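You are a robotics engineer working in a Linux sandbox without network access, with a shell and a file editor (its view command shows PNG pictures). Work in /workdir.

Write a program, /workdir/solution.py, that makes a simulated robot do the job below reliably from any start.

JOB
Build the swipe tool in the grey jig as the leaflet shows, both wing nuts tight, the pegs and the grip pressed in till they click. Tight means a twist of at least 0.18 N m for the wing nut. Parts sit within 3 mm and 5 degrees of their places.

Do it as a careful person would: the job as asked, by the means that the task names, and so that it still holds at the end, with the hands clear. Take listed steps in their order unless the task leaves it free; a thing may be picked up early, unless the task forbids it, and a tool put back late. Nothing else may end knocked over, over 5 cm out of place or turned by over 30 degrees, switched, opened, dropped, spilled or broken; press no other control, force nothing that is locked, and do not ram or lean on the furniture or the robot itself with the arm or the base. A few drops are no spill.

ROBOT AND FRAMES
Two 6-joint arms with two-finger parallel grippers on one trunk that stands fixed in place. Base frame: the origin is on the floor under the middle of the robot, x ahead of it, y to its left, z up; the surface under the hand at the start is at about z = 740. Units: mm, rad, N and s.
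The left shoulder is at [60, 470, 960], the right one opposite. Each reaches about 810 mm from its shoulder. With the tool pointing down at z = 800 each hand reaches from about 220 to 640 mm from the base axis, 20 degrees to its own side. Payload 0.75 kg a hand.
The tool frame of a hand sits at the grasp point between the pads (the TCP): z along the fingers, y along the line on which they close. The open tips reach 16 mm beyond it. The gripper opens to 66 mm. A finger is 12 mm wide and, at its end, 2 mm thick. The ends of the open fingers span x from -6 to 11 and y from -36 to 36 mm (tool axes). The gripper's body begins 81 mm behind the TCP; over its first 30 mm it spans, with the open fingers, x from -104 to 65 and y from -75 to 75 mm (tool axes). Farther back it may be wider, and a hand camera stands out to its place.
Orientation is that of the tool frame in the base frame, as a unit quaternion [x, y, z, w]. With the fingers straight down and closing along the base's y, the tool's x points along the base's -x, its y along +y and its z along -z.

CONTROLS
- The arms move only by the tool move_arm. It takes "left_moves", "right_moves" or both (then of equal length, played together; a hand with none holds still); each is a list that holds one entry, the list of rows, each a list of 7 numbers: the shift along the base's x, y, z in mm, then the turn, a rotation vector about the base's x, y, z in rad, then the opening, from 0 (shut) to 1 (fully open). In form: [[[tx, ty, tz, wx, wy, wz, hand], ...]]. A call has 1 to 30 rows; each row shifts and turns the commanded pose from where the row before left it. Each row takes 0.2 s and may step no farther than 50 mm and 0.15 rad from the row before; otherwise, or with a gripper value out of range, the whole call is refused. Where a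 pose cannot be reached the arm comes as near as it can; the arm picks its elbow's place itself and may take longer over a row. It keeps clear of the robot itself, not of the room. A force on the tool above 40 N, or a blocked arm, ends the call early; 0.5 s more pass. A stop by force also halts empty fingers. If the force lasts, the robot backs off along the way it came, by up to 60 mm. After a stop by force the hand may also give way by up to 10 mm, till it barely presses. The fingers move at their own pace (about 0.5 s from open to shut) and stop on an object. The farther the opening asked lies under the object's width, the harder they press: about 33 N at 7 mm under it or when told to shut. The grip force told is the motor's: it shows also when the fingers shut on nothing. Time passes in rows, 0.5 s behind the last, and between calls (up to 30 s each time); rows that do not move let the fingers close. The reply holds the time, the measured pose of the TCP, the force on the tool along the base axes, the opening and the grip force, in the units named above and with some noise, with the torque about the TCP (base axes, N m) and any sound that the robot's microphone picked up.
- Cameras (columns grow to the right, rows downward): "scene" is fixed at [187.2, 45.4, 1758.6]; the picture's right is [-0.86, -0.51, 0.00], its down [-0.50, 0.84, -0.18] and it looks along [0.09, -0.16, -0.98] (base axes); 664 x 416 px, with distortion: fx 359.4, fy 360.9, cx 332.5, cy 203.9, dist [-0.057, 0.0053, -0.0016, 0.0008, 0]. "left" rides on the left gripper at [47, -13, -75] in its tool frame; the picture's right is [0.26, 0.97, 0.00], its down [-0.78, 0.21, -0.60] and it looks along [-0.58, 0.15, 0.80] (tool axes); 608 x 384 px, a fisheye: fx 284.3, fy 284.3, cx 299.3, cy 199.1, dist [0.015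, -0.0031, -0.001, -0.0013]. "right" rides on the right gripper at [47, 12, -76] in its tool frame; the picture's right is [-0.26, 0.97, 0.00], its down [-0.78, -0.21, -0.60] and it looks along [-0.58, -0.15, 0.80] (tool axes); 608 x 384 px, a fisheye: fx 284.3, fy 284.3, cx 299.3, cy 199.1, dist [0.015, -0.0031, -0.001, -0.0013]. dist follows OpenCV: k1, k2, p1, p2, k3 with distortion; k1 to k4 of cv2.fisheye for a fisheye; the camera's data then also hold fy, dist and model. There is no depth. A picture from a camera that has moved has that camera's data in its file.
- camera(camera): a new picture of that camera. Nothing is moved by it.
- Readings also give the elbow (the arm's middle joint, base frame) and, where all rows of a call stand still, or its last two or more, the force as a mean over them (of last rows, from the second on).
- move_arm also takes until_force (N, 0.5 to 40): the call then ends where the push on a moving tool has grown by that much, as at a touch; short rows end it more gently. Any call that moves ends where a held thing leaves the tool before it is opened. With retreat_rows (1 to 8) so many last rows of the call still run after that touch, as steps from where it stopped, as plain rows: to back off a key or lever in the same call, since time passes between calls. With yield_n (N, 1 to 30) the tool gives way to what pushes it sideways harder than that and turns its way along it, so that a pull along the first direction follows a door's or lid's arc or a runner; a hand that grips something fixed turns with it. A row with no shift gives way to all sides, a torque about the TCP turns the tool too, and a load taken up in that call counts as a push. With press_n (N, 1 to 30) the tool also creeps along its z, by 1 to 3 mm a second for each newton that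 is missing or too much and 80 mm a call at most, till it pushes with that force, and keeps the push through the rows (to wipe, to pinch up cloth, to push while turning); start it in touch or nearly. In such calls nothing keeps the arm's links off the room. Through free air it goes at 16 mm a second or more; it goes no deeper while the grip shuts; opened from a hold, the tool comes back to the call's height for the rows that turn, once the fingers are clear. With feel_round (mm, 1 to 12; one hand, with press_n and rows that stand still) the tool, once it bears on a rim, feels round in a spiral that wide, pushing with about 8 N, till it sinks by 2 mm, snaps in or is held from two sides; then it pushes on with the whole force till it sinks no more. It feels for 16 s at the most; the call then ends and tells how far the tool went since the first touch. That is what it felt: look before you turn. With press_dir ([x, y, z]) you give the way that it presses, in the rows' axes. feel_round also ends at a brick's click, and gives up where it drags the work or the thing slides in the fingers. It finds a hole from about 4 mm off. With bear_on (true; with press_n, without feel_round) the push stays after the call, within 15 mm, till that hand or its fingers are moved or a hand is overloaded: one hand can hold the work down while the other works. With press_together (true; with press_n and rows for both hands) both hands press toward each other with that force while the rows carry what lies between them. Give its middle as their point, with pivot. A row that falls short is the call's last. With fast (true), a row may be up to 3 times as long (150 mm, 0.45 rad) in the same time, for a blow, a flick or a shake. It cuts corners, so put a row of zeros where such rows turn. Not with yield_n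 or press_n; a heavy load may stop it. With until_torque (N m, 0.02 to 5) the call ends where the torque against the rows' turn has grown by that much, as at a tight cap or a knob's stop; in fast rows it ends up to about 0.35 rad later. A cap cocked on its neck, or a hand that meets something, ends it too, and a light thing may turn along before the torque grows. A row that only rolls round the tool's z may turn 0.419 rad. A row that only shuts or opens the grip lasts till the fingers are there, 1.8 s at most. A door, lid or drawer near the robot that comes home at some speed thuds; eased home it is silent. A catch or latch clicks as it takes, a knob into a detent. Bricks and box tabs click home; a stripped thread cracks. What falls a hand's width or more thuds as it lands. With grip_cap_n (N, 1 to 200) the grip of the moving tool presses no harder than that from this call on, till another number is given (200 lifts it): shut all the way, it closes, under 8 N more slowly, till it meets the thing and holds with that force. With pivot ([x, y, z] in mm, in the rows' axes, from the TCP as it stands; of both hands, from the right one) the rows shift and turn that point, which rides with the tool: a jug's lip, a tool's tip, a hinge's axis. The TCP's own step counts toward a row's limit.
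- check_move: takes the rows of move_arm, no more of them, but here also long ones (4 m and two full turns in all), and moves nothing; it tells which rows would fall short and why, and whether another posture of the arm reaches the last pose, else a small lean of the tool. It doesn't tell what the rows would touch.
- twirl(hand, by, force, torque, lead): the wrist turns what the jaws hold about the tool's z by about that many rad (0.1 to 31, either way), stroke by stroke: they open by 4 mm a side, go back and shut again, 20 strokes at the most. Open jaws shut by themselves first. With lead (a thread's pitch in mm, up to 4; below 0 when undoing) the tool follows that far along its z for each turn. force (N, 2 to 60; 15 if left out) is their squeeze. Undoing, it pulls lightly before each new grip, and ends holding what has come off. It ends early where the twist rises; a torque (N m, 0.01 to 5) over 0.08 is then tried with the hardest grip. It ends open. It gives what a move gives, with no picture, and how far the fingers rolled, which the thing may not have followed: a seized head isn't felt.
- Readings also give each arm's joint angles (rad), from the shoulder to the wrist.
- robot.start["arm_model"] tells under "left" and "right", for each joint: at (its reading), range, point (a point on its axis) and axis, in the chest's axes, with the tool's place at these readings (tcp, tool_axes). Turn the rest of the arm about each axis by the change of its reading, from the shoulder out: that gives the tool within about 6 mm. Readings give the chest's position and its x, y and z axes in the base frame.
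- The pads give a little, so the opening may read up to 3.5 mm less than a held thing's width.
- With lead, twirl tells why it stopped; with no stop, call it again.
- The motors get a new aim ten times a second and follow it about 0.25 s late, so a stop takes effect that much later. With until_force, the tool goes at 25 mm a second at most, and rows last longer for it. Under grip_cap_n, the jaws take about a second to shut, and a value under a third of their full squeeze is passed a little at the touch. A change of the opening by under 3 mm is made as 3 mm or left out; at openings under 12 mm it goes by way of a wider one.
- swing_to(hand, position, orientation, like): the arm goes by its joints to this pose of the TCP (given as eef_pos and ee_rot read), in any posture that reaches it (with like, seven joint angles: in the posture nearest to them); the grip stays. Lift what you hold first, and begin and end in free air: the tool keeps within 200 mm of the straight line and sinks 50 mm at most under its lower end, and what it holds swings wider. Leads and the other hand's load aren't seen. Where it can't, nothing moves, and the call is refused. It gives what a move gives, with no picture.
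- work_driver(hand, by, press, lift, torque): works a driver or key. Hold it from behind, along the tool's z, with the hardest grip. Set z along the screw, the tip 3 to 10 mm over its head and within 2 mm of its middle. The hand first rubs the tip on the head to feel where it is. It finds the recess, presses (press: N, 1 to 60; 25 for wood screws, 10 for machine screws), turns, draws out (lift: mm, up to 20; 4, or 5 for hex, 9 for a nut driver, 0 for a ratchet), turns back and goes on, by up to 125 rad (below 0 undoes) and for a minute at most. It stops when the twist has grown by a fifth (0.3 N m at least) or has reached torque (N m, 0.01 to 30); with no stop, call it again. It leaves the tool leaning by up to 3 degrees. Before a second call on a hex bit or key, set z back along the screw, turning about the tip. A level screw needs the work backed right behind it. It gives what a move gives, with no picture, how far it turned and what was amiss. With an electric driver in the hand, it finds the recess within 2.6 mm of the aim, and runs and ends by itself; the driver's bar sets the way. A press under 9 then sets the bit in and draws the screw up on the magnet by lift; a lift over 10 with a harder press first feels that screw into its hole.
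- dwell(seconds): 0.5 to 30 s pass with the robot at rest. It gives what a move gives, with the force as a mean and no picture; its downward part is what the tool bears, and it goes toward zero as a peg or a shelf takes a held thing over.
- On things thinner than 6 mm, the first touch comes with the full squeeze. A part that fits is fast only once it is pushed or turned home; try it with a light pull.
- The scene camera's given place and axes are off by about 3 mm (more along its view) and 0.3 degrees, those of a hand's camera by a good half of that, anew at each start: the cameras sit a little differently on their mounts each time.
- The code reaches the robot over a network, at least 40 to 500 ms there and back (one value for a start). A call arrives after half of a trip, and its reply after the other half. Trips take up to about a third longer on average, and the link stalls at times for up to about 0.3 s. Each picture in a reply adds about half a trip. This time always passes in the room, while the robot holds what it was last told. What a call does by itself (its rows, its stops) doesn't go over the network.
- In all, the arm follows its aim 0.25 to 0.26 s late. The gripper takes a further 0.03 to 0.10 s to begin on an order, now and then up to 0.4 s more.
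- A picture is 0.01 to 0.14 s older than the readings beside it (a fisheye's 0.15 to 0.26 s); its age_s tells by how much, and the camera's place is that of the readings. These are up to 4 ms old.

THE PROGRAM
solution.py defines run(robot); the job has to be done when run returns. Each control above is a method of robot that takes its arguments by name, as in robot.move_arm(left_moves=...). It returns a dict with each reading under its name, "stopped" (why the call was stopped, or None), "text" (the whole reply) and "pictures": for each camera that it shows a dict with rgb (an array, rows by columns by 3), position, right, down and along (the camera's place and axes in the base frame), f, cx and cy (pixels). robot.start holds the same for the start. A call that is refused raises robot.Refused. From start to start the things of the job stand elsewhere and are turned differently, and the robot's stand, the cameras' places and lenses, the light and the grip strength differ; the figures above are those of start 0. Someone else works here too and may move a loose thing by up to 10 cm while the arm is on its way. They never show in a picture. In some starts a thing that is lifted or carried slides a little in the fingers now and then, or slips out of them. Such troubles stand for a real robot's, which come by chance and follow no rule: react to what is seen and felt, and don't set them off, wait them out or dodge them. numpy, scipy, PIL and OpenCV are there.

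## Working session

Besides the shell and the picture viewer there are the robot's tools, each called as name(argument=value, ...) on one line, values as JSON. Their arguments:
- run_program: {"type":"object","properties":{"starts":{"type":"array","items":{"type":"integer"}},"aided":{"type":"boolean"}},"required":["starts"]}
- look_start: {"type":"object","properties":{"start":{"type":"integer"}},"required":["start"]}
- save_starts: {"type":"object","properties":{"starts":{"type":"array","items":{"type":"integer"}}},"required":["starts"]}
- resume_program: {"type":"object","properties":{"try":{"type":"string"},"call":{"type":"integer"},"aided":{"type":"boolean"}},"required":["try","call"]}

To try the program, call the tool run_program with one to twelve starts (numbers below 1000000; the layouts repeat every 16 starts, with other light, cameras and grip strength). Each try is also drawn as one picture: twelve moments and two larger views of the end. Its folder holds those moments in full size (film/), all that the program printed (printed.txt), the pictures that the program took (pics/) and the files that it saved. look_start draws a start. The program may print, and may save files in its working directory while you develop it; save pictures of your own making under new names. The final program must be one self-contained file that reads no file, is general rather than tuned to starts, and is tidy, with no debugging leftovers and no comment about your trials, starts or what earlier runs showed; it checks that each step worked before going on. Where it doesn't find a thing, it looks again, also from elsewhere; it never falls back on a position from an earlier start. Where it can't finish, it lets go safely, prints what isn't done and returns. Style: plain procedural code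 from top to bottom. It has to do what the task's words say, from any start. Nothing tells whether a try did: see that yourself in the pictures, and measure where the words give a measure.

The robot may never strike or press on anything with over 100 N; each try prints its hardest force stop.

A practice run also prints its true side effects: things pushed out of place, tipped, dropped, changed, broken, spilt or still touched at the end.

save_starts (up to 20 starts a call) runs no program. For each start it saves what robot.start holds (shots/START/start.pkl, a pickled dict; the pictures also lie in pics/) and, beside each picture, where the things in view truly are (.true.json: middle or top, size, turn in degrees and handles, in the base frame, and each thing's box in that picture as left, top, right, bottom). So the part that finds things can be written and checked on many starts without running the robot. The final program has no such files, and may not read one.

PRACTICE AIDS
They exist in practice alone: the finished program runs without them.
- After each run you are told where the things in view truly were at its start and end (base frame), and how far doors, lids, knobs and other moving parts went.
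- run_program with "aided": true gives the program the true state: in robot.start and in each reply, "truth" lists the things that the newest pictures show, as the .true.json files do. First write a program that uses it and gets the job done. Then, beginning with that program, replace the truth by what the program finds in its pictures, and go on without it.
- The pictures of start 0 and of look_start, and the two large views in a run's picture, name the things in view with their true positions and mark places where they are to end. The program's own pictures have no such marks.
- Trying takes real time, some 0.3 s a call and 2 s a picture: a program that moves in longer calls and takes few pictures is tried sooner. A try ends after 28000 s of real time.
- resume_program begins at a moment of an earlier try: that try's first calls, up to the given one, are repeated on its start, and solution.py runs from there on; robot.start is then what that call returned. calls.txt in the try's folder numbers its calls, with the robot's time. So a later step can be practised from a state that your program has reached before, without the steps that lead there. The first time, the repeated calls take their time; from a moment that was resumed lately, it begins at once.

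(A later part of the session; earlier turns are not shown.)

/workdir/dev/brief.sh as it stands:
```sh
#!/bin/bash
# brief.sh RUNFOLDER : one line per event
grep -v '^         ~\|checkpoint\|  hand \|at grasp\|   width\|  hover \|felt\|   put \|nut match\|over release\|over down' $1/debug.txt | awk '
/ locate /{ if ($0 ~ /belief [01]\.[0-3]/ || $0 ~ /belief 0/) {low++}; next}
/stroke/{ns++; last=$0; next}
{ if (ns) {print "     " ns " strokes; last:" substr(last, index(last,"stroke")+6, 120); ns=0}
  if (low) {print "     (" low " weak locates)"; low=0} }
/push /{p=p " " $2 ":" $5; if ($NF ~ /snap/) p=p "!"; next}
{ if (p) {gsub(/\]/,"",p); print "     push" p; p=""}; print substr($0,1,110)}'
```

```bash
cd /workdir/dev && cat src/80_nut.py src/90_main.py; cat dbg.py; cat exp/common.py
```

```text
# ---------------------------------------------------------------- tightening a wing nut

FORK_WIDE, FORK, FORK_NARROW = 24.5, 21.0, 17.8
FORK_LEAD, FORK_POINT = 44.0, FINGERTIP + Z
SNUG, TIGHT = 0.21, 0.38


def on_stud(seat, height, yaw=0):
    return paddle_pose() @ shift(*seat.place[:2, 3], height) @ spin(Z, yaw)


def fork_pose(R):
    """Tool pose of orientation R that has the half-open fingers like a fork astride a nut at the origin.
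    A leaning fork sits lower and farther on, so that both fingers still meet the wings."""
    slant = R[:, 2] * (1, 1, 0)
    point = slant * (4.7 + 3.2 * (R[:, 0] @ unit(slant)) ** 2) + (9 - 4.3 * np.linalg.norm(slant)) * Z
    return pose(R, point - R @ FORK_POINT)


def orbits(part, seat):
    """For each arm and slant: fork poses all round the hand's own axis, and how far the wrist can roll on from each."""
    found, things = [], obstacles(part)
    for arm in world.arms:
        heading = outward(arm, middle(part)) - bearing(paddle_pose()[:, 0])
        for lean, aside in [(0, 0)] + [(lean, aside) for lean in range(4, 37, 4) for aside in (-30, 0, 30)]:
            grasps = np.array([fork_pose(facing(heading + aside, lean) @ roll[:3, :3]) for roll in spins(5)])
            tools = paddle_pose() @ raised(seat.place, 4) @ grasps
            angles, fine = angles_for(arm, tools), ease(arm, tools, FORK, things) > 1.5
            onward = fine & np.roll(fine, -1) & (abs(angles - np.roll(angles, -1, 0)).max(1) < 0.3)
            found.append(Record(arm=arm, grasps=grasps, cost=2 * lean + 150 * max(0.9 - angles[:, 2].mean(), 0) ** 2,
                                spans=5 * np.array([np.r_[np.roll(onward, -k), False].argmin() for k in range(72)])))
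    return found


def plan_stroke(part, options, wanted):
    """The cheapest stroke that turns the nut about as far as wanted. The lead is the angle between the closing line
    and the wings: the fingers come down between the wings, and meet them when the lead has shrunk."""
    best = Record(worth=-np.inf)
    for option in options:
        leads = (bearing(option.grasps[:, :2, 1].T) - bearing((inv(paddle_pose()) @ part.pose)[:, 1])) % 180
        progress = np.minimum(option.spans + FORK_LEAD - leads, wanted)
        worth = 80 * progress / wanted - option.cost - 0.3 * abs(leads - 85) - 25 * (option.arm is not part.seen_by)
        worth[(abs(leads - 90) > 25) | (progress < 40)] = -np.inf
        k = worth.argmax()
        if worth[k] > best.worth:
            idle = leads[k] - FORK_LEAD
            best = Record(worth=worth[k], arm=option.arm, grasp=option.grasps[k], idle=idle, span=idle + progress[k])
    if best.worth == -np.inf:
        raise Failed("no hand can turn the wing nut any farther")
    return best


def steer(arm, joints, gain, target, roll=0.0, onward=0.0):
    """Rolls the wrist, while the joints draw the fork to a target that moves onward; returns the miss."""
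    T, aim, count = tool(arm), nominal_angles(arm, arm.command), len(joints)
    here = apply(T, FORK_POINT)
    wanted = gain * (target - here) + onward + here - apply(T @ spin(Z, roll), FORK_POINT)
    aim[joints] += np.linalg.solve(jacobian(arm, here)[:count, joints], wanted[:count])
    aim[5] += np.radians(roll)
    send(arm, [nominal_pose(arm, aim)] * 3)
    report_steer(arm, target + onward, roll)  # DBG
    return apply(tool(arm), FORK_POINT) - target - onward


def set_fork(arm, T):
    """Brings the fork down to T; returns the miss. The shoulder is left to its friction, which keeps the height."""
    set_fingers(arm, FORK_WIDE)
    travel(arm, raised(T, 28))
    drive(arm, line(arm, tool(arm), raised(T, 16), 5), learn=False)
    for step in range(7):
        miss = steer(arm, [1, 3, 4], 0.6, apply(T, FORK_POINT))
        if miss[2] < 1.2 or step > 1 and miss[2] > 6:
            break
    arm.opening = FORK
    send(arm, [nominal_pose(arm, nominal_angles(arm, arm.command) - arm.play * (0, 0.5, 0, 0, 0, 0))])
    return miss


def turn_nut(part, seat, stroke, snug):
    """One stroke, cut short when the nut is tight or the fork strays or slips; returns the highest torque and the
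    nut's expected turn."""
    def target(roll):
        return apply(base @ fork_pose(stroke.grasp[:3, :3] @ turn(Z, roll)), FORK_POINT)

    arm, base, turned, torque, peak = stroke.arm, on_stud(seat, height(part, seat)), 0, 0, 0
    miss = set_fork(arm, base @ stroke.grasp)
    with suppress(Failed):
        while turned < stroke.span and np.linalg.norm(miss) < 7 and (peak < 0.25 or peak - 0.13 < torque < TIGHT):
            arm.opening, step = (FORK_NARROW, 8) if snug or peak > SNUG else (FORK, 20)
            step = min(max(step, min(stroke.idle - 10 - turned, 20)), stroke.span - turned)
            miss = steer(arm, [3, 4], 0.4, target(turned), step, target(turned + step) - target(turned))
            turned, torque = turned + step, -np.array(world.reply[arm.name + "_torque"]) @ tool(arm)[:3, 2]
            peak = max(peak, torque)
    report_stroke(stroke, turned, torque, miss)  # DBG
    set_fingers(arm, FORK + 8)
    send(arm, [arm.command @ spin(Z, -15)])
    drive(arm, line(arm, tool(arm), tool(arm) @ shift(0, 0, -30), 10), learn=False)
    part.seen_by = arm
    return peak, max(turned - stroke.idle, 0)


def see_nut(part, seat, turned):
    """Finds how the nut stands after a turn by about so much; returns how far it has truly turned."""
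    def yaw(T):
        return bearing((inv(paddle_pose()) @ T)[:, 0])

    before, level = yaw(part.pose), height(part, seat)
    unsettle_paddle()
    set_fingers(part.seen_by, 50)
    view = look(part.seen_by)
    guesses = [on_stud(seat, level - turned / 360, before - turned + more) for more in range(-36, 73, 4)]
    found = max((judge([view], NUT, fit([view], NUT, T, doubt(T, 0.5, 0.5, 0.3, 5))) for T in guesses), key=lambda found: found.merit)
    report_nut(part, view, found, turned, before)  # DBG
    part.pose = found.pose
    if found.match < 0.14 and not (locate(part, part.seen_by) and engaged(part, seat)):
        raise Failed("the wing nut is not to be seen on its stud")
    turned, seen = turned + wrap(before - yaw(part.pose) - turned, 180), height(part, seat)
    part.pose = on_stud(seat, max(0.7 * (level - turned / 360) + 0.3 * seen, seat.place[2, 3]), yaw(part.pose))
    return turned


def tighten(part, seat):
    """Turns the nut stroke by stroke, until it is down on the bar and has stood the torque, or again and again nearly so."""
    def is_down():
        return height(part, seat) < seat.place[2, 3] + 0.8

    options, best, stalls = orbits(part, seat), SNUG * is_down(), 0
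    for _ in range(40):
        torque, turned = turn_nut(part, seat, plan_stroke(part, options, 70 if best >= SNUG else 270), best >= SNUG)
        stalls = stalls + 1 if abs(see_nut(part, seat, turned)) < 15 else 0
        best = max(torque, best * (stalls > 0)) * is_down()
        if best >= TIGHT - 0.02 * min(stalls, 2):
            part.fast = True
            return
    raise Failed("the wing nut does not get tight")
# ---------------------------------------------------------------- the job

def clear_the_way():
    """Moves one small part from where the sheet would shut it in; tells whether none is left there."""
    for part in world.parts:
        if not part.kind.long and distance(apply(part.pose, part.kind.points), [(SHEET, paddle_pose())]).min() < 35:
            part = confirm(part)
            move = take(part, staging_places(part, part.kind.rests[0]))
            put_down(move.arm, move.place)
            return False
    return True


def fill(seat):
    """Looks how far a seat's part has got and takes it one step farther; tells whether it is home."""
    loose = [part for part in world.parts if part.kind is seat.kind and part.seat in (None, seat)]
    target = apply(paddle_pose(), seat.place[:3, 3])
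    part = confirm(min(loose, key=lambda part: np.linalg.norm(middle(part) - target))) if loose else hunt(seat.kind)
    report_state(part, seat)  # DBG
    part.seat = None
    upright = angle(part.pose[:3, 2], Z) < {PEG_KIND.name: 4.5, GRIP_KIND.name: 6}.get(seat.kind.name, 12)
    home = part.fast and upright and height(part, seat) < seat.place[2, 3] + 1.8
    if not engaged(part, seat):
        part.fast = False
        move = take(part, paddle_pose() @ seat.goals)
        if move.final:
            insert(move.arm, seat)
        else:
            put_down(move.arm, move.place)
    elif seat.snaps and not home:
        move = plan(part, part.pose[None])
        grasp(part, move)
        push(move.arm, seat)
        let_go(move.arm)
    elif seat.kind is NUT_KIND and not home:
        tighten(part, seat)
    else:
        yaw = bearing((inv(paddle_pose()) @ part.pose)[:, 0]) if seat.kind is NUT_KIND else 0
        part.seat, part.pose = seat, paddle_pose() @ seat.place @ spin(Z, yaw)
    return part.seat is seat


def persist(step, *arguments):
    """Repeats a step until it tells that it is done, tidying up after each mishap."""
    world.misses, mishaps, untidy = [], 0, False
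    for _ in range(30):
        try:
            if untidy:
                recover()
            untidy = False
            checkpoint(f'c{world.robot.calls}')  # DBG
            if step(*arguments):
                return
        except Failed as trouble:
            mishaps, untidy = mishaps + 1, True
            if mishaps > 12:
                raise
            print(f"Trying again: {trouble}.")
    raise Failed("a part keeps coming to lie wrongly")


def run(robot):
    vars(world).update(robot=robot, jig_found=False, parts=[], furniture=[], views=[], misses=[], blanks=[])
    start_calibration()
    world.arms = [make_arm(name, index, robot.start) for index, name in enumerate(("left", "right"))]
    try:
        for arm in world.arms:
            calibrate_arm(arm)
        pin_jig()
        take_stock()
        persist(clear_the_way)
        for seat in SEATS + SEATS[-3:-1]:  # the pegs are checked once more at the end
            persist(fill, seat)
        print("The swipe tool is built.")
    except (Failed, robot.Refused) as trouble:
        undone = [seat.name for seat in SEATS if not any(part.seat is seat for part in world.parts)]
        print(f"Given up: {trouble}. Not done: {', '.join(undone)}.")
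    try:
        recover()
        for arm in world.arms:
            park(arm)
    except (Failed, robot.Refused) as trouble:
        print(f"The hands may not be clear: {trouble}.")
import pickle, time, json, base64, zlib
np.set_printoptions(precision=2, suppress=True, linewidth=200)
TRACE, VIEWS = [], []
say = print
vars(world).update(jig_found=False, parts=[], furniture=[], views=[], misses=[], blanks=[])
def debug_to_file():
    global print
    f = open('debug.txt', 'w')
    print = lambda *a: say(*a, file=f, flush=True)
def trace(arm, rows, reply):
    TRACE.append(dict(arm=arm.name, rows=rows, command=arm.command.copy(), aim=arm.aim.copy(), way=arm.way.copy(), droop=np.zeros(6), play=arm.play.copy(),
                      reading=arm.reading.copy(), tool=tool(arm), reply={k: v for k, v in reply.items() if k != 'pictures'}))
def keep(view):
    d = {k: v for k, v in vars(view).items() if k not in ('arm', 'rgb', 'covers', 'fields')}
    d.update(name=view.arm.name, jpg=cv2.imencode('.png', view.rgb.astype(np.uint8))[1], paddle=paddle_pose(), call=len(TRACE), tag=getattr(world, 'tag', ''))
    view.index = len(VIEWS)
    VIEWS.append(d)
def dump():
    st = dict(state=world.state, covariance=world.covariance, arms=[{k: v for k, v in vars(a).items() if k != 'held'} for a in world.arms], things=getattr(world, 'things', None), jig=jig_pose())
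    pickle.dump(dict(trace=TRACE, views=VIEWS, **st), open('log.pkl', 'wb'))
def load_view(d):
    v = Record(**d); v.rgb = cv2.imdecode(d['jpg'], 1); v.covers = []; v.fields = {}
    if hasattr(v, 'focal'): v.lens = np.r_[v.focal, v.centre, v.lens[:4][::-1]].tolist()
    return v
def canvas(view, s=2):
    return cv2.resize(view.rgb[..., ::-1].clip(0, 255).astype(np.uint8), None, fx=s, fy=s, interpolation=cv2.INTER_CUBIC)
def dots(im, uv, s=2, col=(0, 255, 0), r=10):
    for p in (uv + .5) * s - .5:
        if np.abs(p).max() < 9000: cv2.circle(im, (int(round(p[0] * 16)), int(round(p[1] * 16))), r, col, -1, cv2.LINE_AA, 4)
    return im
def overlay(view, items, s=2, im=None):
    im = canvas(view, s) if im is None else im
    for k, (shape, T) in enumerate(items):
        dots(im, edge_geometry(view, T, visible_edges(view, shape, T))[0], s, [(0, 255, 0), (255, 0, 255), (255, 255, 0), (0, 0, 255)][k % 4])
    return im
def crop(im, view, point, s, half):
    c = ((pixels(view, np.array(point, float)) + .5) * s).astype(int)
    return cv2.getRectSubPix(im, (2 * half, 2 * half), (float(c[0]) - .5, float(c[1]) - .5))
def tile(ims, cols):
    ims = list(ims)
    while len(ims) % cols: ims.append(ims[0] * 0)
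    return np.vstack([np.hstack(ims[k:k + cols]) for k in range(0, len(ims), cols)])
SHAPES = lambda: {'swipe sheet': SHEET, 'rubber strip': RUBBER, 'clamp bar': BAR, 'wing nut': NUT, 'guide peg': PEG, 'teal grip': GRIP}
def truth_map(things, J):
    c = ([t['centre'] for t in things if t['name'] == 'swipe paddle'] + [J[:3, 3] - (67.5, 0, 0)])[0]
    return J @ shift(-(round((c[0] + 67.5 - 445.5) / 50) * 50 + 445.5), -(round((c[1] - 25) / 50) * 50 + 25), -761)
def truth_pose(t, M):
    T, n, tilt = M @ pose(turn(Z, t['yaw']), t['centre']), t['name'], t.get('tilt', 0)
    if n == 'swipe sheet': return T @ spin(Z, 90) @ shift(-16, 0, -1)
    if n == 'rubber strip': return T @ spin(Z, 90) @ shift(0, 0, -1.5)
    if n == 'clamp bar': return T @ spin(Z, 90) @ shift(0, 0, -3)
    if n == 'wing nut': return T @ spin(X, tilt) @ spin(Z, 90) @ shift(0, 0, -9)
    if n == 'guide peg': return T @ spin(Y, tilt) @ shift(0, 0, -8)
    if n == 'teal grip': return T @ spin(Z, 90) @ shift(0, 0, -3)
    return T
TRUE_NAME = {'sheet': 'swipe sheet', 'rubber strip': 'rubber strip', 'clamp bar': 'clamp bar', 'wing nut': 'wing nut', 'peg': 'guide peg', 'grip': 'teal grip'}
DEG = np.array([1, 1, 1, 57.3, 57.3, 57.3])
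def vec(v, n=1): return '[' + ' '.join(f'{x:.{n}f}' for x in v) + ']'
def true_of(part, T=None):
    things = [t for t in getattr(world.robot, 'truth', []) if t['name'] == TRUE_NAME[part.kind.name]]
    if not things: return ''
    if getattr(world, 'things', None) is None: world.things = list(world.robot.seen.values())
    m = apply(where(part) if T is None else T, (0, 0, 8) if part.kind is PEG_KIND else (0, 0, 3) if part.kind is GRIP_KIND else part.kind.middle); M = truth_map(world.things, jig_pose())
    t = min(things, key=lambda t: np.linalg.norm(apply(M, t['centre']) - m))
    return f"true{vec(apply(M, t['centre']) - m, 0)} tilt {t.get('tilt')}"
def stamp(): return f"#{world.robot.calls} v{len(VIEWS) - 1}"
def mark(part, view, T): VIEWS[view.index].setdefault('fits', []).append((TRUE_NAME[part.kind.name], T))
def spot(part): return vec(apply(inv(paddle_pose()), middle(part)), 0)
def report_locate(part, best, views):
    for v in views: mark(part, v, best.pose)
    print(stamp(), 'locate', part.kind.name, part.seen_by.name[0], spot(part), 'n', len(views), f'belief {best.belief:.2f} ({best.match:.2f} {best.merit:.1f} {best.share:.2f}) moved', vec(apply(best.pose, part.kind.middle) - middle(part), 0), f'tilt {angle(plain(part.kind, best.pose)[:3, 2], Z):.0f}', true_of(part, best.pose))
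def report_state(part, seat):
    world.tag = seat.name
    print(stamp(), '==', seat.name, spot(part), 'engaged' if engaged(part, seat) else 'loose', f'h {height(part, seat):.1f}' if engaged(part, seat) else '', 'fast' * bool(part.fast))
def report_plan(part, m):
    lean = lambda T: round(angle((T @ m.grasp)[:3, 2], -Z))
    print(stamp(), 'plan', m.arm.name[0], f'cost {m.cost:.1f}', 'loose' * m.loose, f'lean {lean(part.pose)}>{lean(m.place)}', 'at', vec(apply(m.grasp, PAD), 0), 'final' if m.final else 'stage ' + vec(apply(inv(paddle_pose()) @ m.place, part.kind.middle), 0))
def report_hover(part, view, f):
    mark(part, view, f.pose)
    print(stamp(), f'  hover share {f.share:.2f} match {f.match:.2f}', 'MOVED' * bool(f.shifted), vec(gap(f.pose, part.pose) * DEG), true_of(part, f.pose))
def report_hand(part, view, f):
    mark(part, view, f.pose)
    print(stamp(), f'  hand {f.share:.2f} {f.match:.2f} {f.merit:.1f}', 'SLID' * bool(f.shifted), vec(gap(inv(view.tool) @ f.pose, part.grasped) * DEG), 'cal' * bool(view.calibrated), true_of(part, f.pose))
def report_over(arm, seat, nudge, error):
    part = arm.held; r = inv(paddle_pose()) @ where(part)
    print(stamp(), f'  over {nudge} err {error:.1f}', vec(r[:3, 3] - (*seat.place[:2, 3], 0)), f'tilt {angle(r[:3, 2], Z):.1f} yaw {wrap(bearing(r[:, 0]), 180):.1f} F', vec(world.reply[arm.name + '_wrist_force'], 0), true_of(part))
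STEPS = []
def report_step(arm):
    STEPS.append(vec((inv(paddle_pose()) @ where(arm.held))[:3, 3]))
def report_felt():
    print('     felt', ''.join(STEPS)); STEPS.clear()
def report_push(arm, seat, force, heard):
    r = inv(paddle_pose()) @ where(arm.held)
    print(f'     push {force}', vec(r[:3, 3] - seat.place[:3, 3]), vec(world.reply[arm.name + '_wrist_force'], 0), 'snap' * heard.count('snap'))
def true_paddle():
    for t in getattr(world.robot, 'truth', []):
        if t['name'] == 'swipe paddle': return f"P{t['centre']} {t['yaw']} {t.get('tilt')}"
    return ''
STEER = []
def report_steer(arm, target, roll):
    tq = -np.array(world.reply[arm.name + "_torque"]) @ tool(arm)[:3, 2]
    miss = (apply(tool(arm), FORK_POINT) - target) @ turn(Z, outward(arm, target))
    STEER.append(f'{roll:.0f}:{vec(miss)}{100 * tq:.0f}')
    if tq > 0.17 and 'truth' in world.robot.start and LOOK_LOADED:
        world.robot.camera(camera=arm.name)
        print('       ', f'{tq:.2f}', vec(world.reply[arm.name + '_wrist_force'], 0), vec(miss), arm.width, true_paddle(), [t['yaw'] for t in getattr(world.robot, 'truth', []) if t['name'] == 'wing nut'])
LOOK_LOADED = False
def report_stroke(s, turned, torque, miss):
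    worst = np.abs([[float(x) for x in t[t.index('[') + 1:t.index(']')].split()] for t in STEER if not t.startswith('0:')] or [miss]).max(0)
    print(stamp(), f'  stroke {s.arm.name[0]} lean {angle(s.grasp[:3, 2], -Z):.0f} q2 {s.arm.reading[2]:.2f} idle {s.idle:.0f} span {turned:.0f}/{s.span:.0f} down {sum(t.startswith("0:") for t in STEER)} worst', vec(worst), 'tq', ' '.join(t.split(']')[1] for t in STEER if not t.startswith('0:')))
    print('         ~', ' '.join(STEER)); STEER.clear()
    if PROBE_TORQUE and torque > 0.15:
        arm, out = s.arm, []
        for rows in (1, 1, 1, 3, 3, 6, 6, 12):
            send(arm, [arm.command] * rows); out.append(f"{rows}:{-np.array(world.reply[arm.name + '_torque']) @ tool(arm)[:3, 2]:.2f}/{1000 * (nominal_angles(arm, arm.command) - arm.reading)[5]:.0f}")
        print('      probe', *out)
PROBE_TORQUE = False
def report_nut(part, view, f, turned, before):
    mark(part, view, f.pose); r = inv(paddle_pose()) @ f.pose
    print(f'      nut match {f.match:.2f} z {r[2, 3]:.1f} turned {turned:.0f}{wrap(before - bearing(r[:, 0]) - turned, 180):+.0f}', 'cal' * bool(view.calibrated), true_of(part, f.pose))
class Counted:
    def __init__(self, robot, calls=0): self.r, self.calls, self.Refused, self.start = robot, calls, robot.Refused, robot.start; self.seen = {(t['name'], tuple(t.get('centre', ()))): t for t in robot.start.get('truth', [])}
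    def __getattr__(self, name):
        def call(**k):
            self.calls += 1
            reply = getattr(self.r, name)(**k)
            for t in reply.get('truth', []): self.seen[t['name'], tuple(t.get('centre', ()))] = t
            if 'truth' in reply: self.truth = reply['truth']
            return reply
        return call
def checkpoint(name):
    robot = world.robot; d = {k: v for k, v in vars(world).items() if k not in ('robot', 'reply', 'views', 'layers')}
    class P(pickle.Pickler):
        def persistent_id(self, o):
            if o is Record: return 'Record'
            if any(o is s for s in SEATS): return 'SEATS[%d]' % SEATS.index(o)
            if isinstance(o, Record) and (hasattr(o, 'solids') or hasattr(o, 'twins')):
                for k, v in globals().items():
                    if v is o and k.isupper(): return k
    with open(f'cp_{name}.pkl', 'wb') as f: P(f).dump(d)
    print(f'== checkpoint {name} call {robot.calls} t={world.reply["time_s"]} cpu={time.process_time():.0f}')
def restore(blob):
    import io
    class U(pickle.Unpickler):
        def persistent_load(self, k): return eval(k)
    vars(world).update(U(io.BytesIO(blob)).load())
def begin(robot):
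    world.robot, world.jig_found, world.parts, world.furniture = Counted(robot), False, [], []; world.views = []
    debug_to_file()
    if RESUME:
        restore(zlib.decompress(base64.b64decode(RESUME[0]))); world.robot.calls = RESUME[1]; world.reply = robot.start
        return world.arms
    start_calibration()
    world.arms = [make_arm(n, i, robot.start) for i, n in enumerate(('left', 'right'))]
    return world.arms
def guarded(f):
    import traceback
    def run(robot):
        try: f(robot)
        except Exception: say(traceback.format_exc())
        finally: dump()
    return run
KINDS={'swipe sheet': SHEET_KIND, 'rubber strip': RUBBER_KIND, 'clamp bar': BAR_KIND, 'wing nut': NUT_KIND, 'guide peg': PEG_KIND, 'teal grip': GRIP_KIND}
```

```bash
cd /workdir/dev && rm -rf /tmp/src_046 && cp -r src /tmp/src_046 && python3 build.py full && df -h /workdir | tail -1 && free -m
```

```text
2205 lines
/dev/vda        252G  7.7G   74G  10% /
               total        used        free      shared  buff/cache   available
Mem:            3984         305        3740          13         124        3678
Swap:              0           0           0
```

run_program(starts=[134,135,137,140], aided=true)

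```text
start 134: the program ran to its end; ended at 3171 s after 1471 calls; force stops 0; side effects: none; picture: runs/046_start134/film.png
truly, at the start (base frame, mm): swipe sheet middle [484.0, 358.0, 761.0], turned 7.0 degrees; rubber strip middle [491.0, 298.0, 761.0], turned 7.0 degrees; clamp bar middle [497.0, 245.0, 763.0], turned 7.0 degrees; wing nut middle [321.0, 210.0, 747.0], turned -87.0 degrees; wing nut middle [535.0, -83.0, 747.0], turned 131.0 degrees; guide peg middle [293.0, -92.0, 747.0], turned 81.0 degrees; guide peg middle [564.0, -151.0, 747.0], turned 79.0 degrees; teal grip middle [271.0, 2.0, 751.0], turned -176.0 degrees; strip rest middle [490.0, 308.0, 750.0], turned -83.0 degrees; swipe paddle middle [428.0, 75.0, 768.0], turned -90.0 degrees; parts block middle [433.0, -138.0, 750.0], turned -88.0 degrees; leaflet middle [729.0, -6.0, 873.0], turned -85.0 degrees
truly, at the end (base frame, mm): swipe sheet middle [510.0, 76.0, 762.0], turned -90.0 degrees; rubber strip middle [494.0, 76.0, 764.0], turned 90.0 degrees; clamp bar middle [494.0, 76.0, 769.0], turned -90.0 degrees; wing nut middle [495.0, 111.0, 781.0], turned 20.0 degrees; wing nut middle [495.0, 39.0, 781.0], turned 174.0 degrees; guide peg middle [495.0, 157.0, 769.0], turned 104.0 degrees; guide peg middle [494.0, -7.0, 769.0], turned -169.0 degrees; teal grip middle [405.0, 75.0, 764.0], turned -90.0 degrees; teal t-shirt middle [453.0, -570.0, 770.0], its own corners (two of the hem, then the upper outer ends) [[376.0, -549.0, 742.0], [442.0, -599.0, 745.0], [441.0, -656.0, 741.0], [398.0, -481.0, 741.0]], the middle of its top edge [552.0, -595.0, 749.0], 17% lying open; strip rest middle [490.0, 308.0, 750.0], turned -83.0 degrees; parts block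 middle [432.0, -142.0, 750.0], turned -90.0 degrees
built 3156.2 calls 1466 views 242 cpu 235

start 135: the program ran to its end; ended at 3321 s after 1513 calls; force stops 0; side effects: none; picture: runs/046_start135/film.png
truly, at the start (base frame, mm): swipe sheet middle [487.0, 236.0, 761.0], turned 0.0 degrees; rubber strip middle [487.0, 176.0, 761.0], turned 0.0 degrees; clamp bar middle [488.0, 123.0, 763.0], turned 0.0 degrees; wing nut middle [437.0, -335.0, 747.0], turned -116.0 degrees; wing nut middle [342.0, -308.0, 751.0], turned 114.0 degrees; guide peg middle [297.0, -219.0, 747.0], turned -65.0 degrees; guide peg middle [572.0, -89.0, 747.0], turned 180.0 degrees; teal grip middle [668.0, -279.0, 751.0], turned -145.0 degrees; parts block middle [423.0, -233.0, 750.0], turned -85.0 degrees; swipe paddle middle [428.0, -25.0, 768.0], turned -90.0 degrees; strip rest middle [487.0, 186.0, 750.0], turned -90.0 degrees
truly, at the end (base frame, mm): swipe sheet middle [511.0, -24.0, 762.0], turned -89.0 degrees; rubber strip middle [494.0, -25.0, 764.0], turned -90.0 degrees; clamp bar middle [495.0, -25.0, 769.0], turned -89.0 degrees; wing nut middle [495.0, -61.0, 781.0], turned 87.0 degrees; wing nut middle [495.0, 11.0, 781.0], turned -162.0 degrees; guide peg middle [495.0, 58.0, 770.0], turned 50.0 degrees; guide peg middle [495.0, -107.0, 769.0], turned -142.0 degrees; teal grip middle [405.0, -25.0, 764.0], turned -90.0 degrees; parts block middle [423.0, -232.0, 750.0], turned -85.0 degrees; teal t-shirt middle [454.0, -670.0, 770.0], its own corners (two of the hem, then the upper outer ends) [[376.0, -649.0, 742.0], [442.0, -699.0, 745.0], [441.0, -756.0, 741.0], [399.0, -581.0, 741.0]], the middle of its top edge [552.0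, -695.0, 749.0], 17% lying open; strip rest middle [487.0, 186.0, 750.0], turned -90.0 degrees
built 3304.0 calls 1508 views 248 cpu 232

start 137: the program ran to its end; ended at 3439 s after 1529 calls; force stops 0; side effects: none; picture: runs/046_start137/film.png
truly, at the start (base frame, mm): swipe sheet middle [388.0, 251.0, 761.0], turned 3.0 degrees; rubber strip middle [391.0, 191.0, 761.0], turned 3.0 degrees; clamp bar middle [393.0, 138.0, 763.0], turned 3.0 degrees; wing nut middle [475.0, -157.0, 746.0], turned -177.0 degrees; wing nut middle [395.0, -368.0, 747.0], turned 82.0 degrees; guide peg middle [358.0, -301.0, 747.0], turned -68.0 degrees; guide peg middle [302.0, -218.0, 747.0], turned -67.0 degrees; teal grip middle [647.0, -258.0, 751.0], turned 5.0 degrees; parts block middle [437.0, -228.0, 750.0], turned -94.0 degrees; swipe paddle middle [428.0, -25.0, 768.0], turned -90.0 degrees; strip rest middle [390.0, 201.0, 750.0], turned -87.0 degrees; leaflet middle [655.0, 94.0, 873.0], turned -85.0 degrees
truly, at the end (base frame, mm): swipe sheet middle [510.0, -25.0, 762.0], turned -90.0 degrees; rubber strip middle [494.0, -26.0, 764.0], turned 90.0 degrees; clamp bar middle [494.0, -25.0, 769.0], turned -90.0 degrees; wing nut middle [495.0, -61.0, 781.0], turned -93.0 degrees; wing nut middle [495.0, 11.0, 781.0], turned -164.0 degrees; guide peg middle [495.0, 57.0, 769.0], turned -166.0 degrees; guide peg middle [495.0, -107.0, 769.0], turned -103.0 degrees; teal grip middle [405.0, -25.0, 764.0], turned -90.0 degrees; teal t-shirt middle [453.0, -670.0, 770.0], its own corners (two of the hem, then the upper outer ends) [[376.0, -649.0, 742.0], [442.0, -699.0, 745.0], [441.0, -756.0, 741.0], [398.0, -581.0, 741.0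]], the middle of its top edge [552.0, -695.0, 749.0], 17% lying open; parts block middle [436.0, -229.0, 750.0], turned -94.0 degrees; strip rest middle [390.0, 201.0, 750.0], turned -87.0 degrees
built 3421.5 calls 1524 views 223 cpu 231

start 140: the program ran to its end; ended at 3205 s after 1537 calls; force stops 0; side effects: none; picture: runs/046_start140/film.png
truly, at the start (base frame, mm): swipe sheet middle [469.0, 300.0, 761.0], turned 10.0 degrees; rubber strip middle [479.0, 241.0, 761.0], turned 10.0 degrees; clamp bar middle [488.0, 188.0, 763.0], turned 10.0 degrees; wing nut middle [590.0, -80.0, 748.0], turned -33.0 degrees; wing nut middle [517.0, -124.0, 760.0], turned -25.0 degrees; guide peg middle [551.0, -288.0, 747.0], turned -84.0 degrees; guide peg middle [625.0, -240.0, 747.0], turned -168.0 degrees; teal grip middle [372.0, -295.0, 754.0], turned -17.0 degrees; strip rest middle [477.0, 251.0, 750.0], turned -80.0 degrees; swipe paddle middle [478.0, 25.0, 768.0], turned -90.0 degrees; parts block middle [464.0, -183.0, 750.0], turned -84.0 degrees
truly, at the end (base frame, mm): swipe sheet middle [561.0, 26.0, 762.0], turned -90.0 degrees; clamp bar middle [545.0, 25.0, 769.0], turned -90.0 degrees; wing nut middle [545.0, -11.0, 781.0], turned 116.0 degrees; wing nut middle [545.0, 61.0, 781.0], turned 176.0 degrees; guide peg middle [545.0, 107.0, 769.0], turned 96.0 degrees; guide peg middle [545.0, -57.0, 769.0], turned -101.0 degrees; teal grip middle [455.0, 25.0, 764.0], turned 90.0 degrees; teal t-shirt middle [503.0, -620.0, 770.0], its own corners (two of the hem, then the upper outer ends) [[426.0, -599.0, 742.0], [492.0, -649.0, 745.0], [491.0, -706.0, 741.0], [448.0, -531.0, 741.0]], the middle of its top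 edge [602.0, -645.0, 749.0], 17% lying open; strip rest middle [477.0, 251.0, 750.0], turned -80.0 degrees; parts block middle [464.0, -183.0, 750.0], turned -84.0 degrees
built 3189.4 calls 1532 views 257 cpu 230
```

```bash
cd /workdir; for s in 134 135; do echo "#### $s"; dev/brief.sh runs/046_start$s; cat runs/046_start$s/printed.txt | head -20; done
```

```text
#### 134
     (3 weak locates)
#164 v75 == sheet [-11 283 0] loose  
#164 v75 plan l cost 0.8  lean 10>10 at [16 -0 1] final
#200 v79   over (0, 0) err 0.5 [1.0 -1.0 27.7] tilt 0.2 yaw -0.2 F [-9 6 1] true[-0 -0 0] tilt 0
#216 v83 == sheet [16 -0 1] engaged h 5.3 
#222 v86 == rubber strip [-4 223 0] loose  
#222 v86 plan l cost 0.6  lean 5>5 at [-0 -0 0] final
#255 v90   over (0, 0) err 0.5 [1.0 -1.0 27.9] tilt 0.1 yaw 0.0 F [6 -6 2] true[-1 1 -0] tilt 1
#275 v94 == rubber strip [-0 1 4] engaged h 2.6 
#281 v97 == clamp bar [3 170 2] loose  
#281 v97 plan l cost 0.6  lean 10>10 at [-0 0 1] final
#326 v101   over (0, 0) err 0.4 [0.6 -0.3 28.1] tilt 0.2 yaw -0.1 F [-13 10 2] true[-1 0 -0] tilt 1
#344 v105 == clamp bar [-0 0 7] engaged h 4.5 
#351 v108 == first wing nut [41 -158 -15] loose  
#351 v108 plan r cost 26.6 loose lean 10>10 at [-3 0 9] stage [-99 -62 -2]
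Trying again: stopped in row 3 (right hand): the held thing left the tool.
#371 v112 == first wing nut [35 -156 -12] loose  
#371 v112 plan r cost 9.7 loose lean 10>11 at [-1 6 9] stage [-99 -62 0]
Trying again: stopped in row 2 (right hand): the held thing left the tool.
     (1 weak locates)
#425 v128 == first wing nut [-134 -98 -0] loose  
#432 v131 plan l cost 0.8  lean 20>20 at [0 0 13] final
   restart in drive [-6.3 7.2 -10.6 1.5 1.4 -0.1]
Trying again: the wing nut has slid in the fingers.
#472 v138 == first wing nut [-120 170 -12] loose  
#472 v138 plan l cost 0.5  lean 19>20 at [0 0 13] final
#495 v142   over (0, 0) err 0.2 [0.7 -0.7 27.4] tilt 0.2 yaw -69.8 F [-8 7 1] true[-1 -1 -0] tilt 2
#515 v146 == first wing nut [0 -36 26] engaged h 16.8 
     13 strokes; last: l lean 12 q2 0.69 idle 40 span 68/215 down 3 worst [1.2 0.8 1.8] tq 1 -0 34 44
#829 v162 == first wing nut [0 -36 20] engaged h 10.6 fast
#836 v165 == second wing nut [-174 134 -14] loose  
#836 v165 plan l cost 9.2 loose lean 0>56 at [2 0 16] stage [-70 62 2]
#871 v169 == second wing nut [-77 62 -0] loose  
#871 v169 plan l cost 0.5  lean 15>15 at [0 0 13] final
#896 v173   over (0, 0) err 0.4 [0.2 -0.4 26.6] tilt 0.2 yaw -39.9 F [-7 6 0] true[-1 -1 0] tilt 1
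#916 v177 == second wing nut [-0 36 26] engaged h 16.7 
     13 strokes; last: l lean 0 q2 0.74 idle 43 span 57/113 down 5 worst [2.0 1.3 2.2] tq -2 -3 -2 33 43
#1235 v193 == second wing nut [0 36 20] engaged h 10.8 fast
#1242 v196 == first peg [70 -223 -14] loose  
#1242 v196 plan r cost 7.2  lean 10>10 at [0 0 14] stage [-70 -62 -2]
#1274 v201 == first peg [-69 -61 -2] loose  
#1274 v201 plan l cost 3.4  lean 35>55 at [0 0 14] final
#1293 v205   over (0, 0) err 0.5 [0.7 -1.3 10.8] tilt 0.1 yaw 9.8 F [0 1 2] true[-1 -0 0] tilt 0
     push 4:4.9 8:3.7 12:-0.5! 16:-0.7! 20:-1.1! 24:-1.1! 28:-3.5!
#1320 v208 == first peg [-0 -82 11] engaged h -0.3 fast
#1326 v211 == second peg [-201 -164 -14] loose  
#1334 v214 plan l cost 4.1  lean 30>60 at [0 0 14] final
#1355 v218   over (0, 0) err 0.5 [0.6 -0.7 9.8] tilt 0.1 yaw 89.9 F [-1 2 4] true[-0 1 0] tilt 1
     push 4:5.4 8:3.9 12:-0.5! 16:-0.6! 20:-1.2! 24:-2.5! 28:-4.6!
#1379 v221 == second peg [-0 82 11] engaged h 0.1 fast
#1385 v224 == grip [-228 -16 -6] loose  
#1385 v224 plan l cost 0.7  lean 0>0 at [0 0 7] final
#1403 v228   over (0, 0) err 0.6 [1.3 -0.7 11.1] tilt 0.1 yaw -0.1 F [-7 8 1] true[-1 -0 -3] tilt 0
     push 4:4.3 8:4.0 12:4.0 16:3.8 20:2.8! 24:1.9! 28:1.7!
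#1426 v231 == grip [-90 0 7] engaged h 0.3 
     push 4:0.1 8:-0.0 12:-0.2 16:-0.2 20:-0.3 24:-0.4 28:-0.4 32:-1.3
#1451 v235 == grip [-90 0 7] engaged h 0.5 fast
#1458 v238 == first peg [-0 -82 11] engaged h 0.0 fast
#1466 v241 == second peg [-0 82 11] engaged h -0.1 fast
built 3156.2 calls 1466 views 242 cpu 235
#### 135
     (8 weak locates)
#194 v90 plan r cost 1.7  lean 15>15 at [0 0 14] final
#224 v95 == sheet [-7 261 -0] loose  
#224 v95 plan l cost 1.7  lean 40>40 at [16 1 2] final
#249 v99   over (0, 0) err 0.4 [0.7 -0.5 26.5] tilt 0.2 yaw 0.2 F [-8 7 3] true[-0 -1 1] tilt 2
#270 v103 == sheet [16 1 1] engaged h 5.8 
#277 v106 == rubber strip [-7 201 0] loose  
#277 v106 plan l cost 1.4  lean 30>30 at [0 0 2] final
#304 v110   over (0, 0) err 0.2 [0.8 -0.8 28.7] tilt 0.5 yaw -0.0 F [-10 10 3] true[-1 -1 -0] tilt 2
#324 v114 == rubber strip [0 -0 4] engaged h 2.3 
#332 v117 == clamp bar [-7 148 2] loose  
#332 v117 plan l cost 1.2  lean 30>30 at [-0 -1 2] final
#368 v121   over (0, 0) err 0.4 [0.1 -0.6 26.9] tilt 0.2 yaw 0.0 F [-12 10 2] true[-0 0 1] tilt 1
#387 v125 == clamp bar [0 0 8] engaged h 4.8 
#393 v128 == first wing nut [-58 -310 -14] loose  
#393 v128 plan r cost 7.9 loose lean 20>50 at [-3 -0 10] stage [-99 -62 2]
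#421 v132 == first wing nut [-105 -63 -0] loose  
#421 v132 plan r cost 0.5  lean 20>20 at [0 0 13] final
#438 v136   over (0, 0) err 0.2 [0.4 0.7 27.9] tilt 0.4 yaw 20.0 F [-2 -3 3] true[-0 1 0] tilt 2
#458 v140 == first wing nut [0 -36 25] engaged h 16.5 
     13 strokes; last: r lean 8 q2 0.70 idle 42 span 80/112 down 2 worst [1.1 0.6 2.8] tq 0 4 2 16 29 33 35 49
#778 v156 == first wing nut [-0 -36 20] engaged h 10.8 fast
#785 v159 == second wing nut [-152 -284 -11] loose  
#785 v159 plan r cost 13.9 loose lean 10>30 at [-2 -5 9] stage [-70 62 2]
#814 v163 == second wing nut [-69 59 -0] loose  
#814 v163 plan l cost 0.5  lean 26>25 at [0 0 13] final
#846 v167   over (0, 0) err 0.5 [0.3 -0.3 27.8] tilt 0.2 yaw -49.9 F [-7 7 1] true[0 -1 0] tilt 0
#865 v171 == second wing nut [0 36 26] engaged h 16.8 
     13 strokes; last: l lean 16 q2 0.64 idle 39 span 53/109 down 2 worst [0.6 0.9 3.0] tq 1 -4 -3 32 43
#1185 v187 == second wing nut [0 36 20] engaged h 10.6 fast
#1194 v190 == first peg [-74 -64 -2] loose  
#1194 v190 plan r cost 2.8  lean 30>60 at [0 0 14] final
#1214 v194   over (0, 0) err 0.2 [0.8 0.6 10.9] tilt 0.1 yaw 80.0 F [-4 -3 4] true[-1 -0 1] tilt 0
     push 4:5.0 8:3.7 12:0.7! 16:-0.7! 20:-0.8! 24:-0.8!
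#1239 v197 == first peg [0 -82 11] engaged h -0.0 fast
#1245 v200 == second peg [-196 -197 -14] loose  
#1245 v200 plan r cost 6.9  lean 31>60 at [0 0 14] final
Trying again: the peg sits badly in the fingers.
#1281 v205 == second peg [-74 -63 -2] loose  
#1288 v208 plan l cost 2.9  lean 35>55 at [0 0 14] final
#1309 v212   over (0, 0) err 0.5 [1.0 -0.9 10.5] tilt 0.2 yaw -89.7 F [-0 -0 2] true[-1 1 0] tilt 0
     push 4:5.0 8:3.8 12:3.0 16:2.6 20:0.1! 24:-0.2!
#1335 v215 == second peg [0 84 12] engaged h 0.8 fast
     push 4:0.9 8:0.8 12:0.8 16:0.6 20:-0.4 24:-1.3 28:-2.3 32:-4.1 36:-4.4
#1363 v219 == second peg [0 84 12] engaged h 0.8 fast
     push 4:0.6 8:0.5 12:0.3 16:0.1 20:-0.6 24:-0.7 28:-3.5 32:-5.3
#1390 v223 == second peg [-0 84 12] engaged h 1.0 fast
     push 4:0.8 8:0.5 12:0.3 16:0.2 20:0.1 24:-1.9 28:-4.2 32:-5.5 36:-5.8
#1417 v227 == second peg [-0 83 11] engaged h 0.5 fast
#1425 v230 == grip [173 -255 -6] loose  
#1425 v230 plan r cost 10.6 loose lean 30>30 at [-3 -1 2] stage [-100 -62 6]
#1455 v234 == grip [-100 -62 6] loose  
#1455 v234 plan r cost 1.2  lean 7>0 at [0 0 7] final
#1473 v238   over (0, 0) err 0.4 [0.4 1.3 11.7] tilt 0.1 yaw 0.2 F [0 3 2] true[-1 -0 0] tilt 1
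     push 4:1.6 8:0.7 12:-0.3! 16:-0.3! 20:-0.4! 24:-0.5! 28:-0.6!
#1495 v241 == grip [-90 -0 7] engaged h 0.1 fast
#1501 v244 == first peg [0 -82 11] engaged h -0.2 fast
#1508 v247 == second peg [-0 83 11] engaged h 0.4 fast
built 3304.0 calls 1508 views 248 cpu 232
```

```bash
cd /workdir && for s in 137 140; do echo "#### $s"; dev/brief.sh runs/046_start$s; cat runs/046_start$s/printed.txt | head -20; done
```

```text
#### 137
     (1 weak locates)
#149 v70 == sheet [-107 276 0] loose  
#149 v70 plan l cost 1.5  lean 35>35 at [16 1 2] final
#172 v74   over (0, 0) err 0.2 [0.8 -0.4 27.9] tilt 0.3 yaw -0.2 F [-10 8 3] true[-0 0 0] tilt 0
#191 v78 == sheet [16 0 1] engaged h 3.6 
#198 v81 == rubber strip [-104 216 0] loose  
#198 v81 plan l cost 1.2  lean 30>30 at [0 -0 2] final
#233 v85   over (0, 0) err 0.1 [0.7 -0.6 27.8] tilt 0.2 yaw -0.0 F [-17 15 3] true[-1 -1 -1] tilt 0
#254 v89 == rubber strip [-0 -0 4] engaged h 2.4 
#262 v92 == clamp bar [-101 163 2] loose  
#262 v92 plan l cost 1.3  lean 30>30 at [-0 1 2] final
#292 v96   over (0, 0) err 0.5 [1.0 -1.2 29.5] tilt 0.5 yaw 0.2 F [-6 5 1] true[-0 0 -1] tilt 1
#330 v99   over (0, 0) err 0.5 [0.8 -0.1 27.1] tilt 0.4 yaw 0.2 F [-8 8 3] true[0 -1 -1] tilt 2
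#363 v101   over (0.8, 0) err 0.3 [0.1 -1.5 28.5] tilt 0.2 yaw 0.0 F [-10 9 3] true[-0 1 1] tilt 3
#382 v105 == clamp bar [-1 1 8] engaged h 4.8 
#388 v108 == first wing nut [-20 -133 -16] loose  
#388 v108 plan r cost 26.6 loose lean 0>0 at [-3 -0 8] stage [-69 -62 -3]
#421 v112 == first wing nut [-68 -62 -3] loose  
#421 v112 plan r cost 25.6 loose lean 0>0 at [-2 -0 8] stage [-69 -62 -3]
#449 v116 == first wing nut [-68 -62 -3] loose  
#449 v116 plan r cost 25.5 loose lean 0>0 at [-2 -0 8] stage [-69 -62 -3]
#481 v120 == first wing nut [-71 -63 -4] loose  
#489 v123 plan l cost 9.7 loose lean 30>54 at [-2 0 9] stage [-69 -63 2]
#519 v127 == first wing nut [-69 -55 -0] loose  
#519 v127 plan r cost 0.5  lean 19>20 at [0 0 13] final
#558 v131   over (0, 0) err 0.4 [1.1 1.0 29.2] tilt 0.2 yaw 20.2 F [-6 -7 2] true[-0 0 -0] tilt 1
#577 v135 == first wing nut [0 -36 26] engaged h 16.7 
     13 strokes; last: r lean 8 q2 0.64 idle 43 span 73/113 down 3 worst [1.2 1.7 1.4] tq -1 -3 7 25 35 34 39
#900 v151 == first wing nut [-0 -36 20] engaged h 11.1 fast
#906 v154 == second wing nut [-98 -343 -14] loose  
#906 v154 plan r cost 8.0 loose lean 20>51 at [-3 0 10] stage [-70 62 2]
#937 v158 == second wing nut [-68 60 0] loose  
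#937 v158 plan l cost 0.6  lean 26>25 at [0 0 13] final
#967 v162   over (0, 0) err 0.2 [0.4 -0.5 27.7] tilt 0.1 yaw -50.1 F [-13 14 2] true[-0 -0 0] tilt 1
#988 v166 == second wing nut [0 36 26] engaged h 16.8 
     13 strokes; last: l lean 16 q2 0.66 idle 42 span 64/112 down 2 worst [0.8 1.1 1.7] tq 3 -1 10 35 37 48
#1302 v182 == second wing nut [0 36 20] engaged h 10.6 fast
#1311 v185 == first peg [-191 -196 -15] loose  
#1311 v185 plan r cost 5.5  lean 32>60 at [0 0 14] final
#1337 v189   over (0, 0) err 0.6 [0.9 -0.2 9.7] tilt 0.0 yaw 79.9 F [-5 -3 4] true[-1 -0 0] tilt 2
     push 4:5.8 8:4.6 12:4.0 16:3.4 20:0.1! 24:-0.2! 28:-7.0!
#1361 v192 == first peg [0 -82 10] engaged h -0.6 fast
#1368 v195 == second peg [-135 -279 -15] loose  
#1368 v195 plan r cost 6.9  lean 36>55 at [0 0 14] final
#1392 v199   over (0, 0) err 0.3 [0.7 1.3 11.8] tilt 0.2 yaw 10.0 F [2 2 3] true[-1 0 0] tilt 2
     push 4:5.8 8:3.7 12:0.3! 16:0.2! 20:-0.4! 24:-0.5! 28:-2.0!
#1414 v202 == second peg [-0 82 11] engaged h 0.1 fast
#1423 v205 == grip [153 -232 -7] loose  
#1423 v205 plan r cost 9.7 loose lean 30>30 at [3 -1 2] stage [-100 -62 6]
#1454 v209 == grip [-93 -64 4] loose  
#1454 v209 plan r cost 5.4  lean 36>0 at [0 0 10] final
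#1488 v213   over (0, 0) err 0.6 [0.6 0.3 11.1] tilt 0.3 yaw -0.1 F [-7 -9 2] true[-1 0 1] tilt 1
     push 4:1.9 8:0.6 12:0.4 16:0.4 20:-0.6! 24:-0.6! 28:-0.7!
#1511 v216 == grip [-90 -0 7] engaged h 0.4 fast
#1517 v219 == first peg [-0 -82 11] engaged h -0.1 fast
#1524 v222 == second peg [-0 82 11] engaged h -0.0 fast
built 3421.5 calls 1524 views 223 cpu 231
#### 140
     (7 weak locates)
#179 v84 plan r cost 29.5 loose lean 30>30 at [-3 -5 11] stage [-100 -62 -0]
#208 v88 == sheet [-76 275 -0] loose  
#208 v88 plan l cost 1.9  lean 40>40 at [16 1 2] final
#231 v92   over (0, 0) err 0.4 [0.3 -0.2 27.3] tilt 0.5 yaw 0.3 F [-17 8 3] true[-1 -1 1] tilt 3
#270 v94   over (0, 0) err 0.4 [0.5 -0.5 26.4] tilt 0.1 yaw 0.1 F [-14 9 3] true[-1 0 -0] tilt 1
#290 v98 == sheet [16 1 1] engaged h 4.9 
#296 v101 == rubber strip [-66 215 1] loose  
#296 v101 plan l cost 1.4  lean 35>35 at [0 0 2] final
#344 v105   over (0, 0) err 0.5 [1.3 -1.1 29.4] tilt 0.2 yaw -0.1 F [-13 8 4] true[-0 -0 0] tilt 0
#362 v109 == rubber strip [0 0 4] engaged h 2.2 
#368 v112 == clamp bar [-57 163 2] loose  
#368 v112 plan l cost 1.3  lean 35>35 at [-0 1 2] final
#393 v116   over (0, 0) err 0.2 [1.0 -0.4 28.4] tilt 0.1 yaw 0.1 F [-6 5 2] true[0 0 2] tilt 2
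#410 v120 == clamp bar [0 -0 8] engaged h 4.7 
#418 v123 == first wing nut [-104 -71 -3] loose  
#418 v123 plan r cost 10.0 loose lean 30>55 at [-1 -0 9] stage [-70 -62 2]
#446 v127 == first wing nut [-75 -65 0] loose  
#446 v127 plan r cost 0.7  lean 30>30 at [0 0 13] final
#473 v131   over (0, 0) err 0.3 [1.0 0.8 28.7] tilt 0.3 yaw 30.0 F [-14 -15 2] true[0 -0 0] tilt 0
#493 v135 == first wing nut [-0 -36 26] engaged h 16.8 
     14 strokes; last: r lean 28 q2 0.66 idle 38 span 220/220 down 2 worst [1.5 1.4 4.0] tq -2 9 -2 -9 5 -4 -2 -3 11 21 46
#830 v152 == first wing nut [-0 -36 20] engaged h 10.8 fast
#892 v182 == second wing nut [-29 -149 -1] loose  
#892 v182 plan r cost 9.2 loose lean 30>53 at [-2 -0 9] stage [-100 62 2]
#926 v186 == second wing nut [-99 57 -0] loose  
#926 v186 plan l cost 0.6  lean 26>25 at [0 0 13] final
#950 v190   over (0, 0) err 0.1 [0.8 -0.6 28.1] tilt 0.2 yaw -59.9 F [-14 9 2] true[-1 0 -0] tilt 1
#977 v192   over (0, 0) err 0.5 [0.4 -0.4 28.4] tilt 0.1 yaw -60.1 F [-12 8 0] true[-0 0 -0] tilt 1
#997 v196 == second wing nut [-0 36 26] engaged h 16.7 
     13 strokes; last: l lean 16 q2 0.63 idle 42 span 88/225 down 3 worst [0.8 2.4 2.6] tq -2 -1 -3 37 60
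#1320 v212 == second wing nut [-0 36 20] engaged h 10.7 fast
#1329 v215 == first peg [79 -264 -14] loose  
#1329 v215 plan r cost 3.3  lean 31>60 at [0 0 14] final
#1349 v219   over (0, 0) err 0.5 [0.4 0.5 9.0] tilt 0.2 yaw 80.1 F [-11 -5 5] true[-0 -0 0] tilt 1
     push 4:6.0 8:4.8 12:3.7 16:0.6! 20:0.0! 24:-0.2! 28:-0.4!
#1371 v222 == first peg [-0 -82 11] engaged h 0.0 fast
#1377 v225 == second peg [8 -316 -15] loose  
#1377 v225 plan r cost 7.0  lean 2>0 at [0 0 14] stage [-100 -62 -2]
#1406 v230 == second peg [-99 -62 -2] loose  
#1413 v233 plan l cost 3.0  lean 30>60 at [0 0 14] final
#1443 v237   over (0, 0) err 0.6 [0.7 0.2 10.6] tilt 0.4 yaw -89.9 F [-4 1 3] true[-1 0 0] tilt 3
     push 4:5.7 8:4.3 12:-0.2! 16:-0.4! 20:-0.5! 24:-0.6! 28:-1.3!
#1465 v240 == second peg [0 82 11] engaged h -0.1 fast
#1472 v243 == grip [-171 -321 -3] loose  
#1472 v243 plan r cost 1.7  lean 25>30 at [-1 0 9] final
#1496 v247   over (0, 0) err 0.5 [1.1 1.6 13.5] tilt 0.1 yaw -0.2 F [1 1 2] true[-1 0 0] tilt 0
     push 4:3.5 8:1.3 12:1.0 16:0.7 20:0.1! 24:0.0! 28:-0.1!
#1517 v250 == grip [-90 -0 7] engaged h 0.3 fast
#1525 v253 == first peg [0 -81 11] engaged h -0.0 fast
#1532 v256 == second peg [-0 83 11] engaged h -0.3 fast
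built 3189.4 calls 1532 views 257 cpu 230
```

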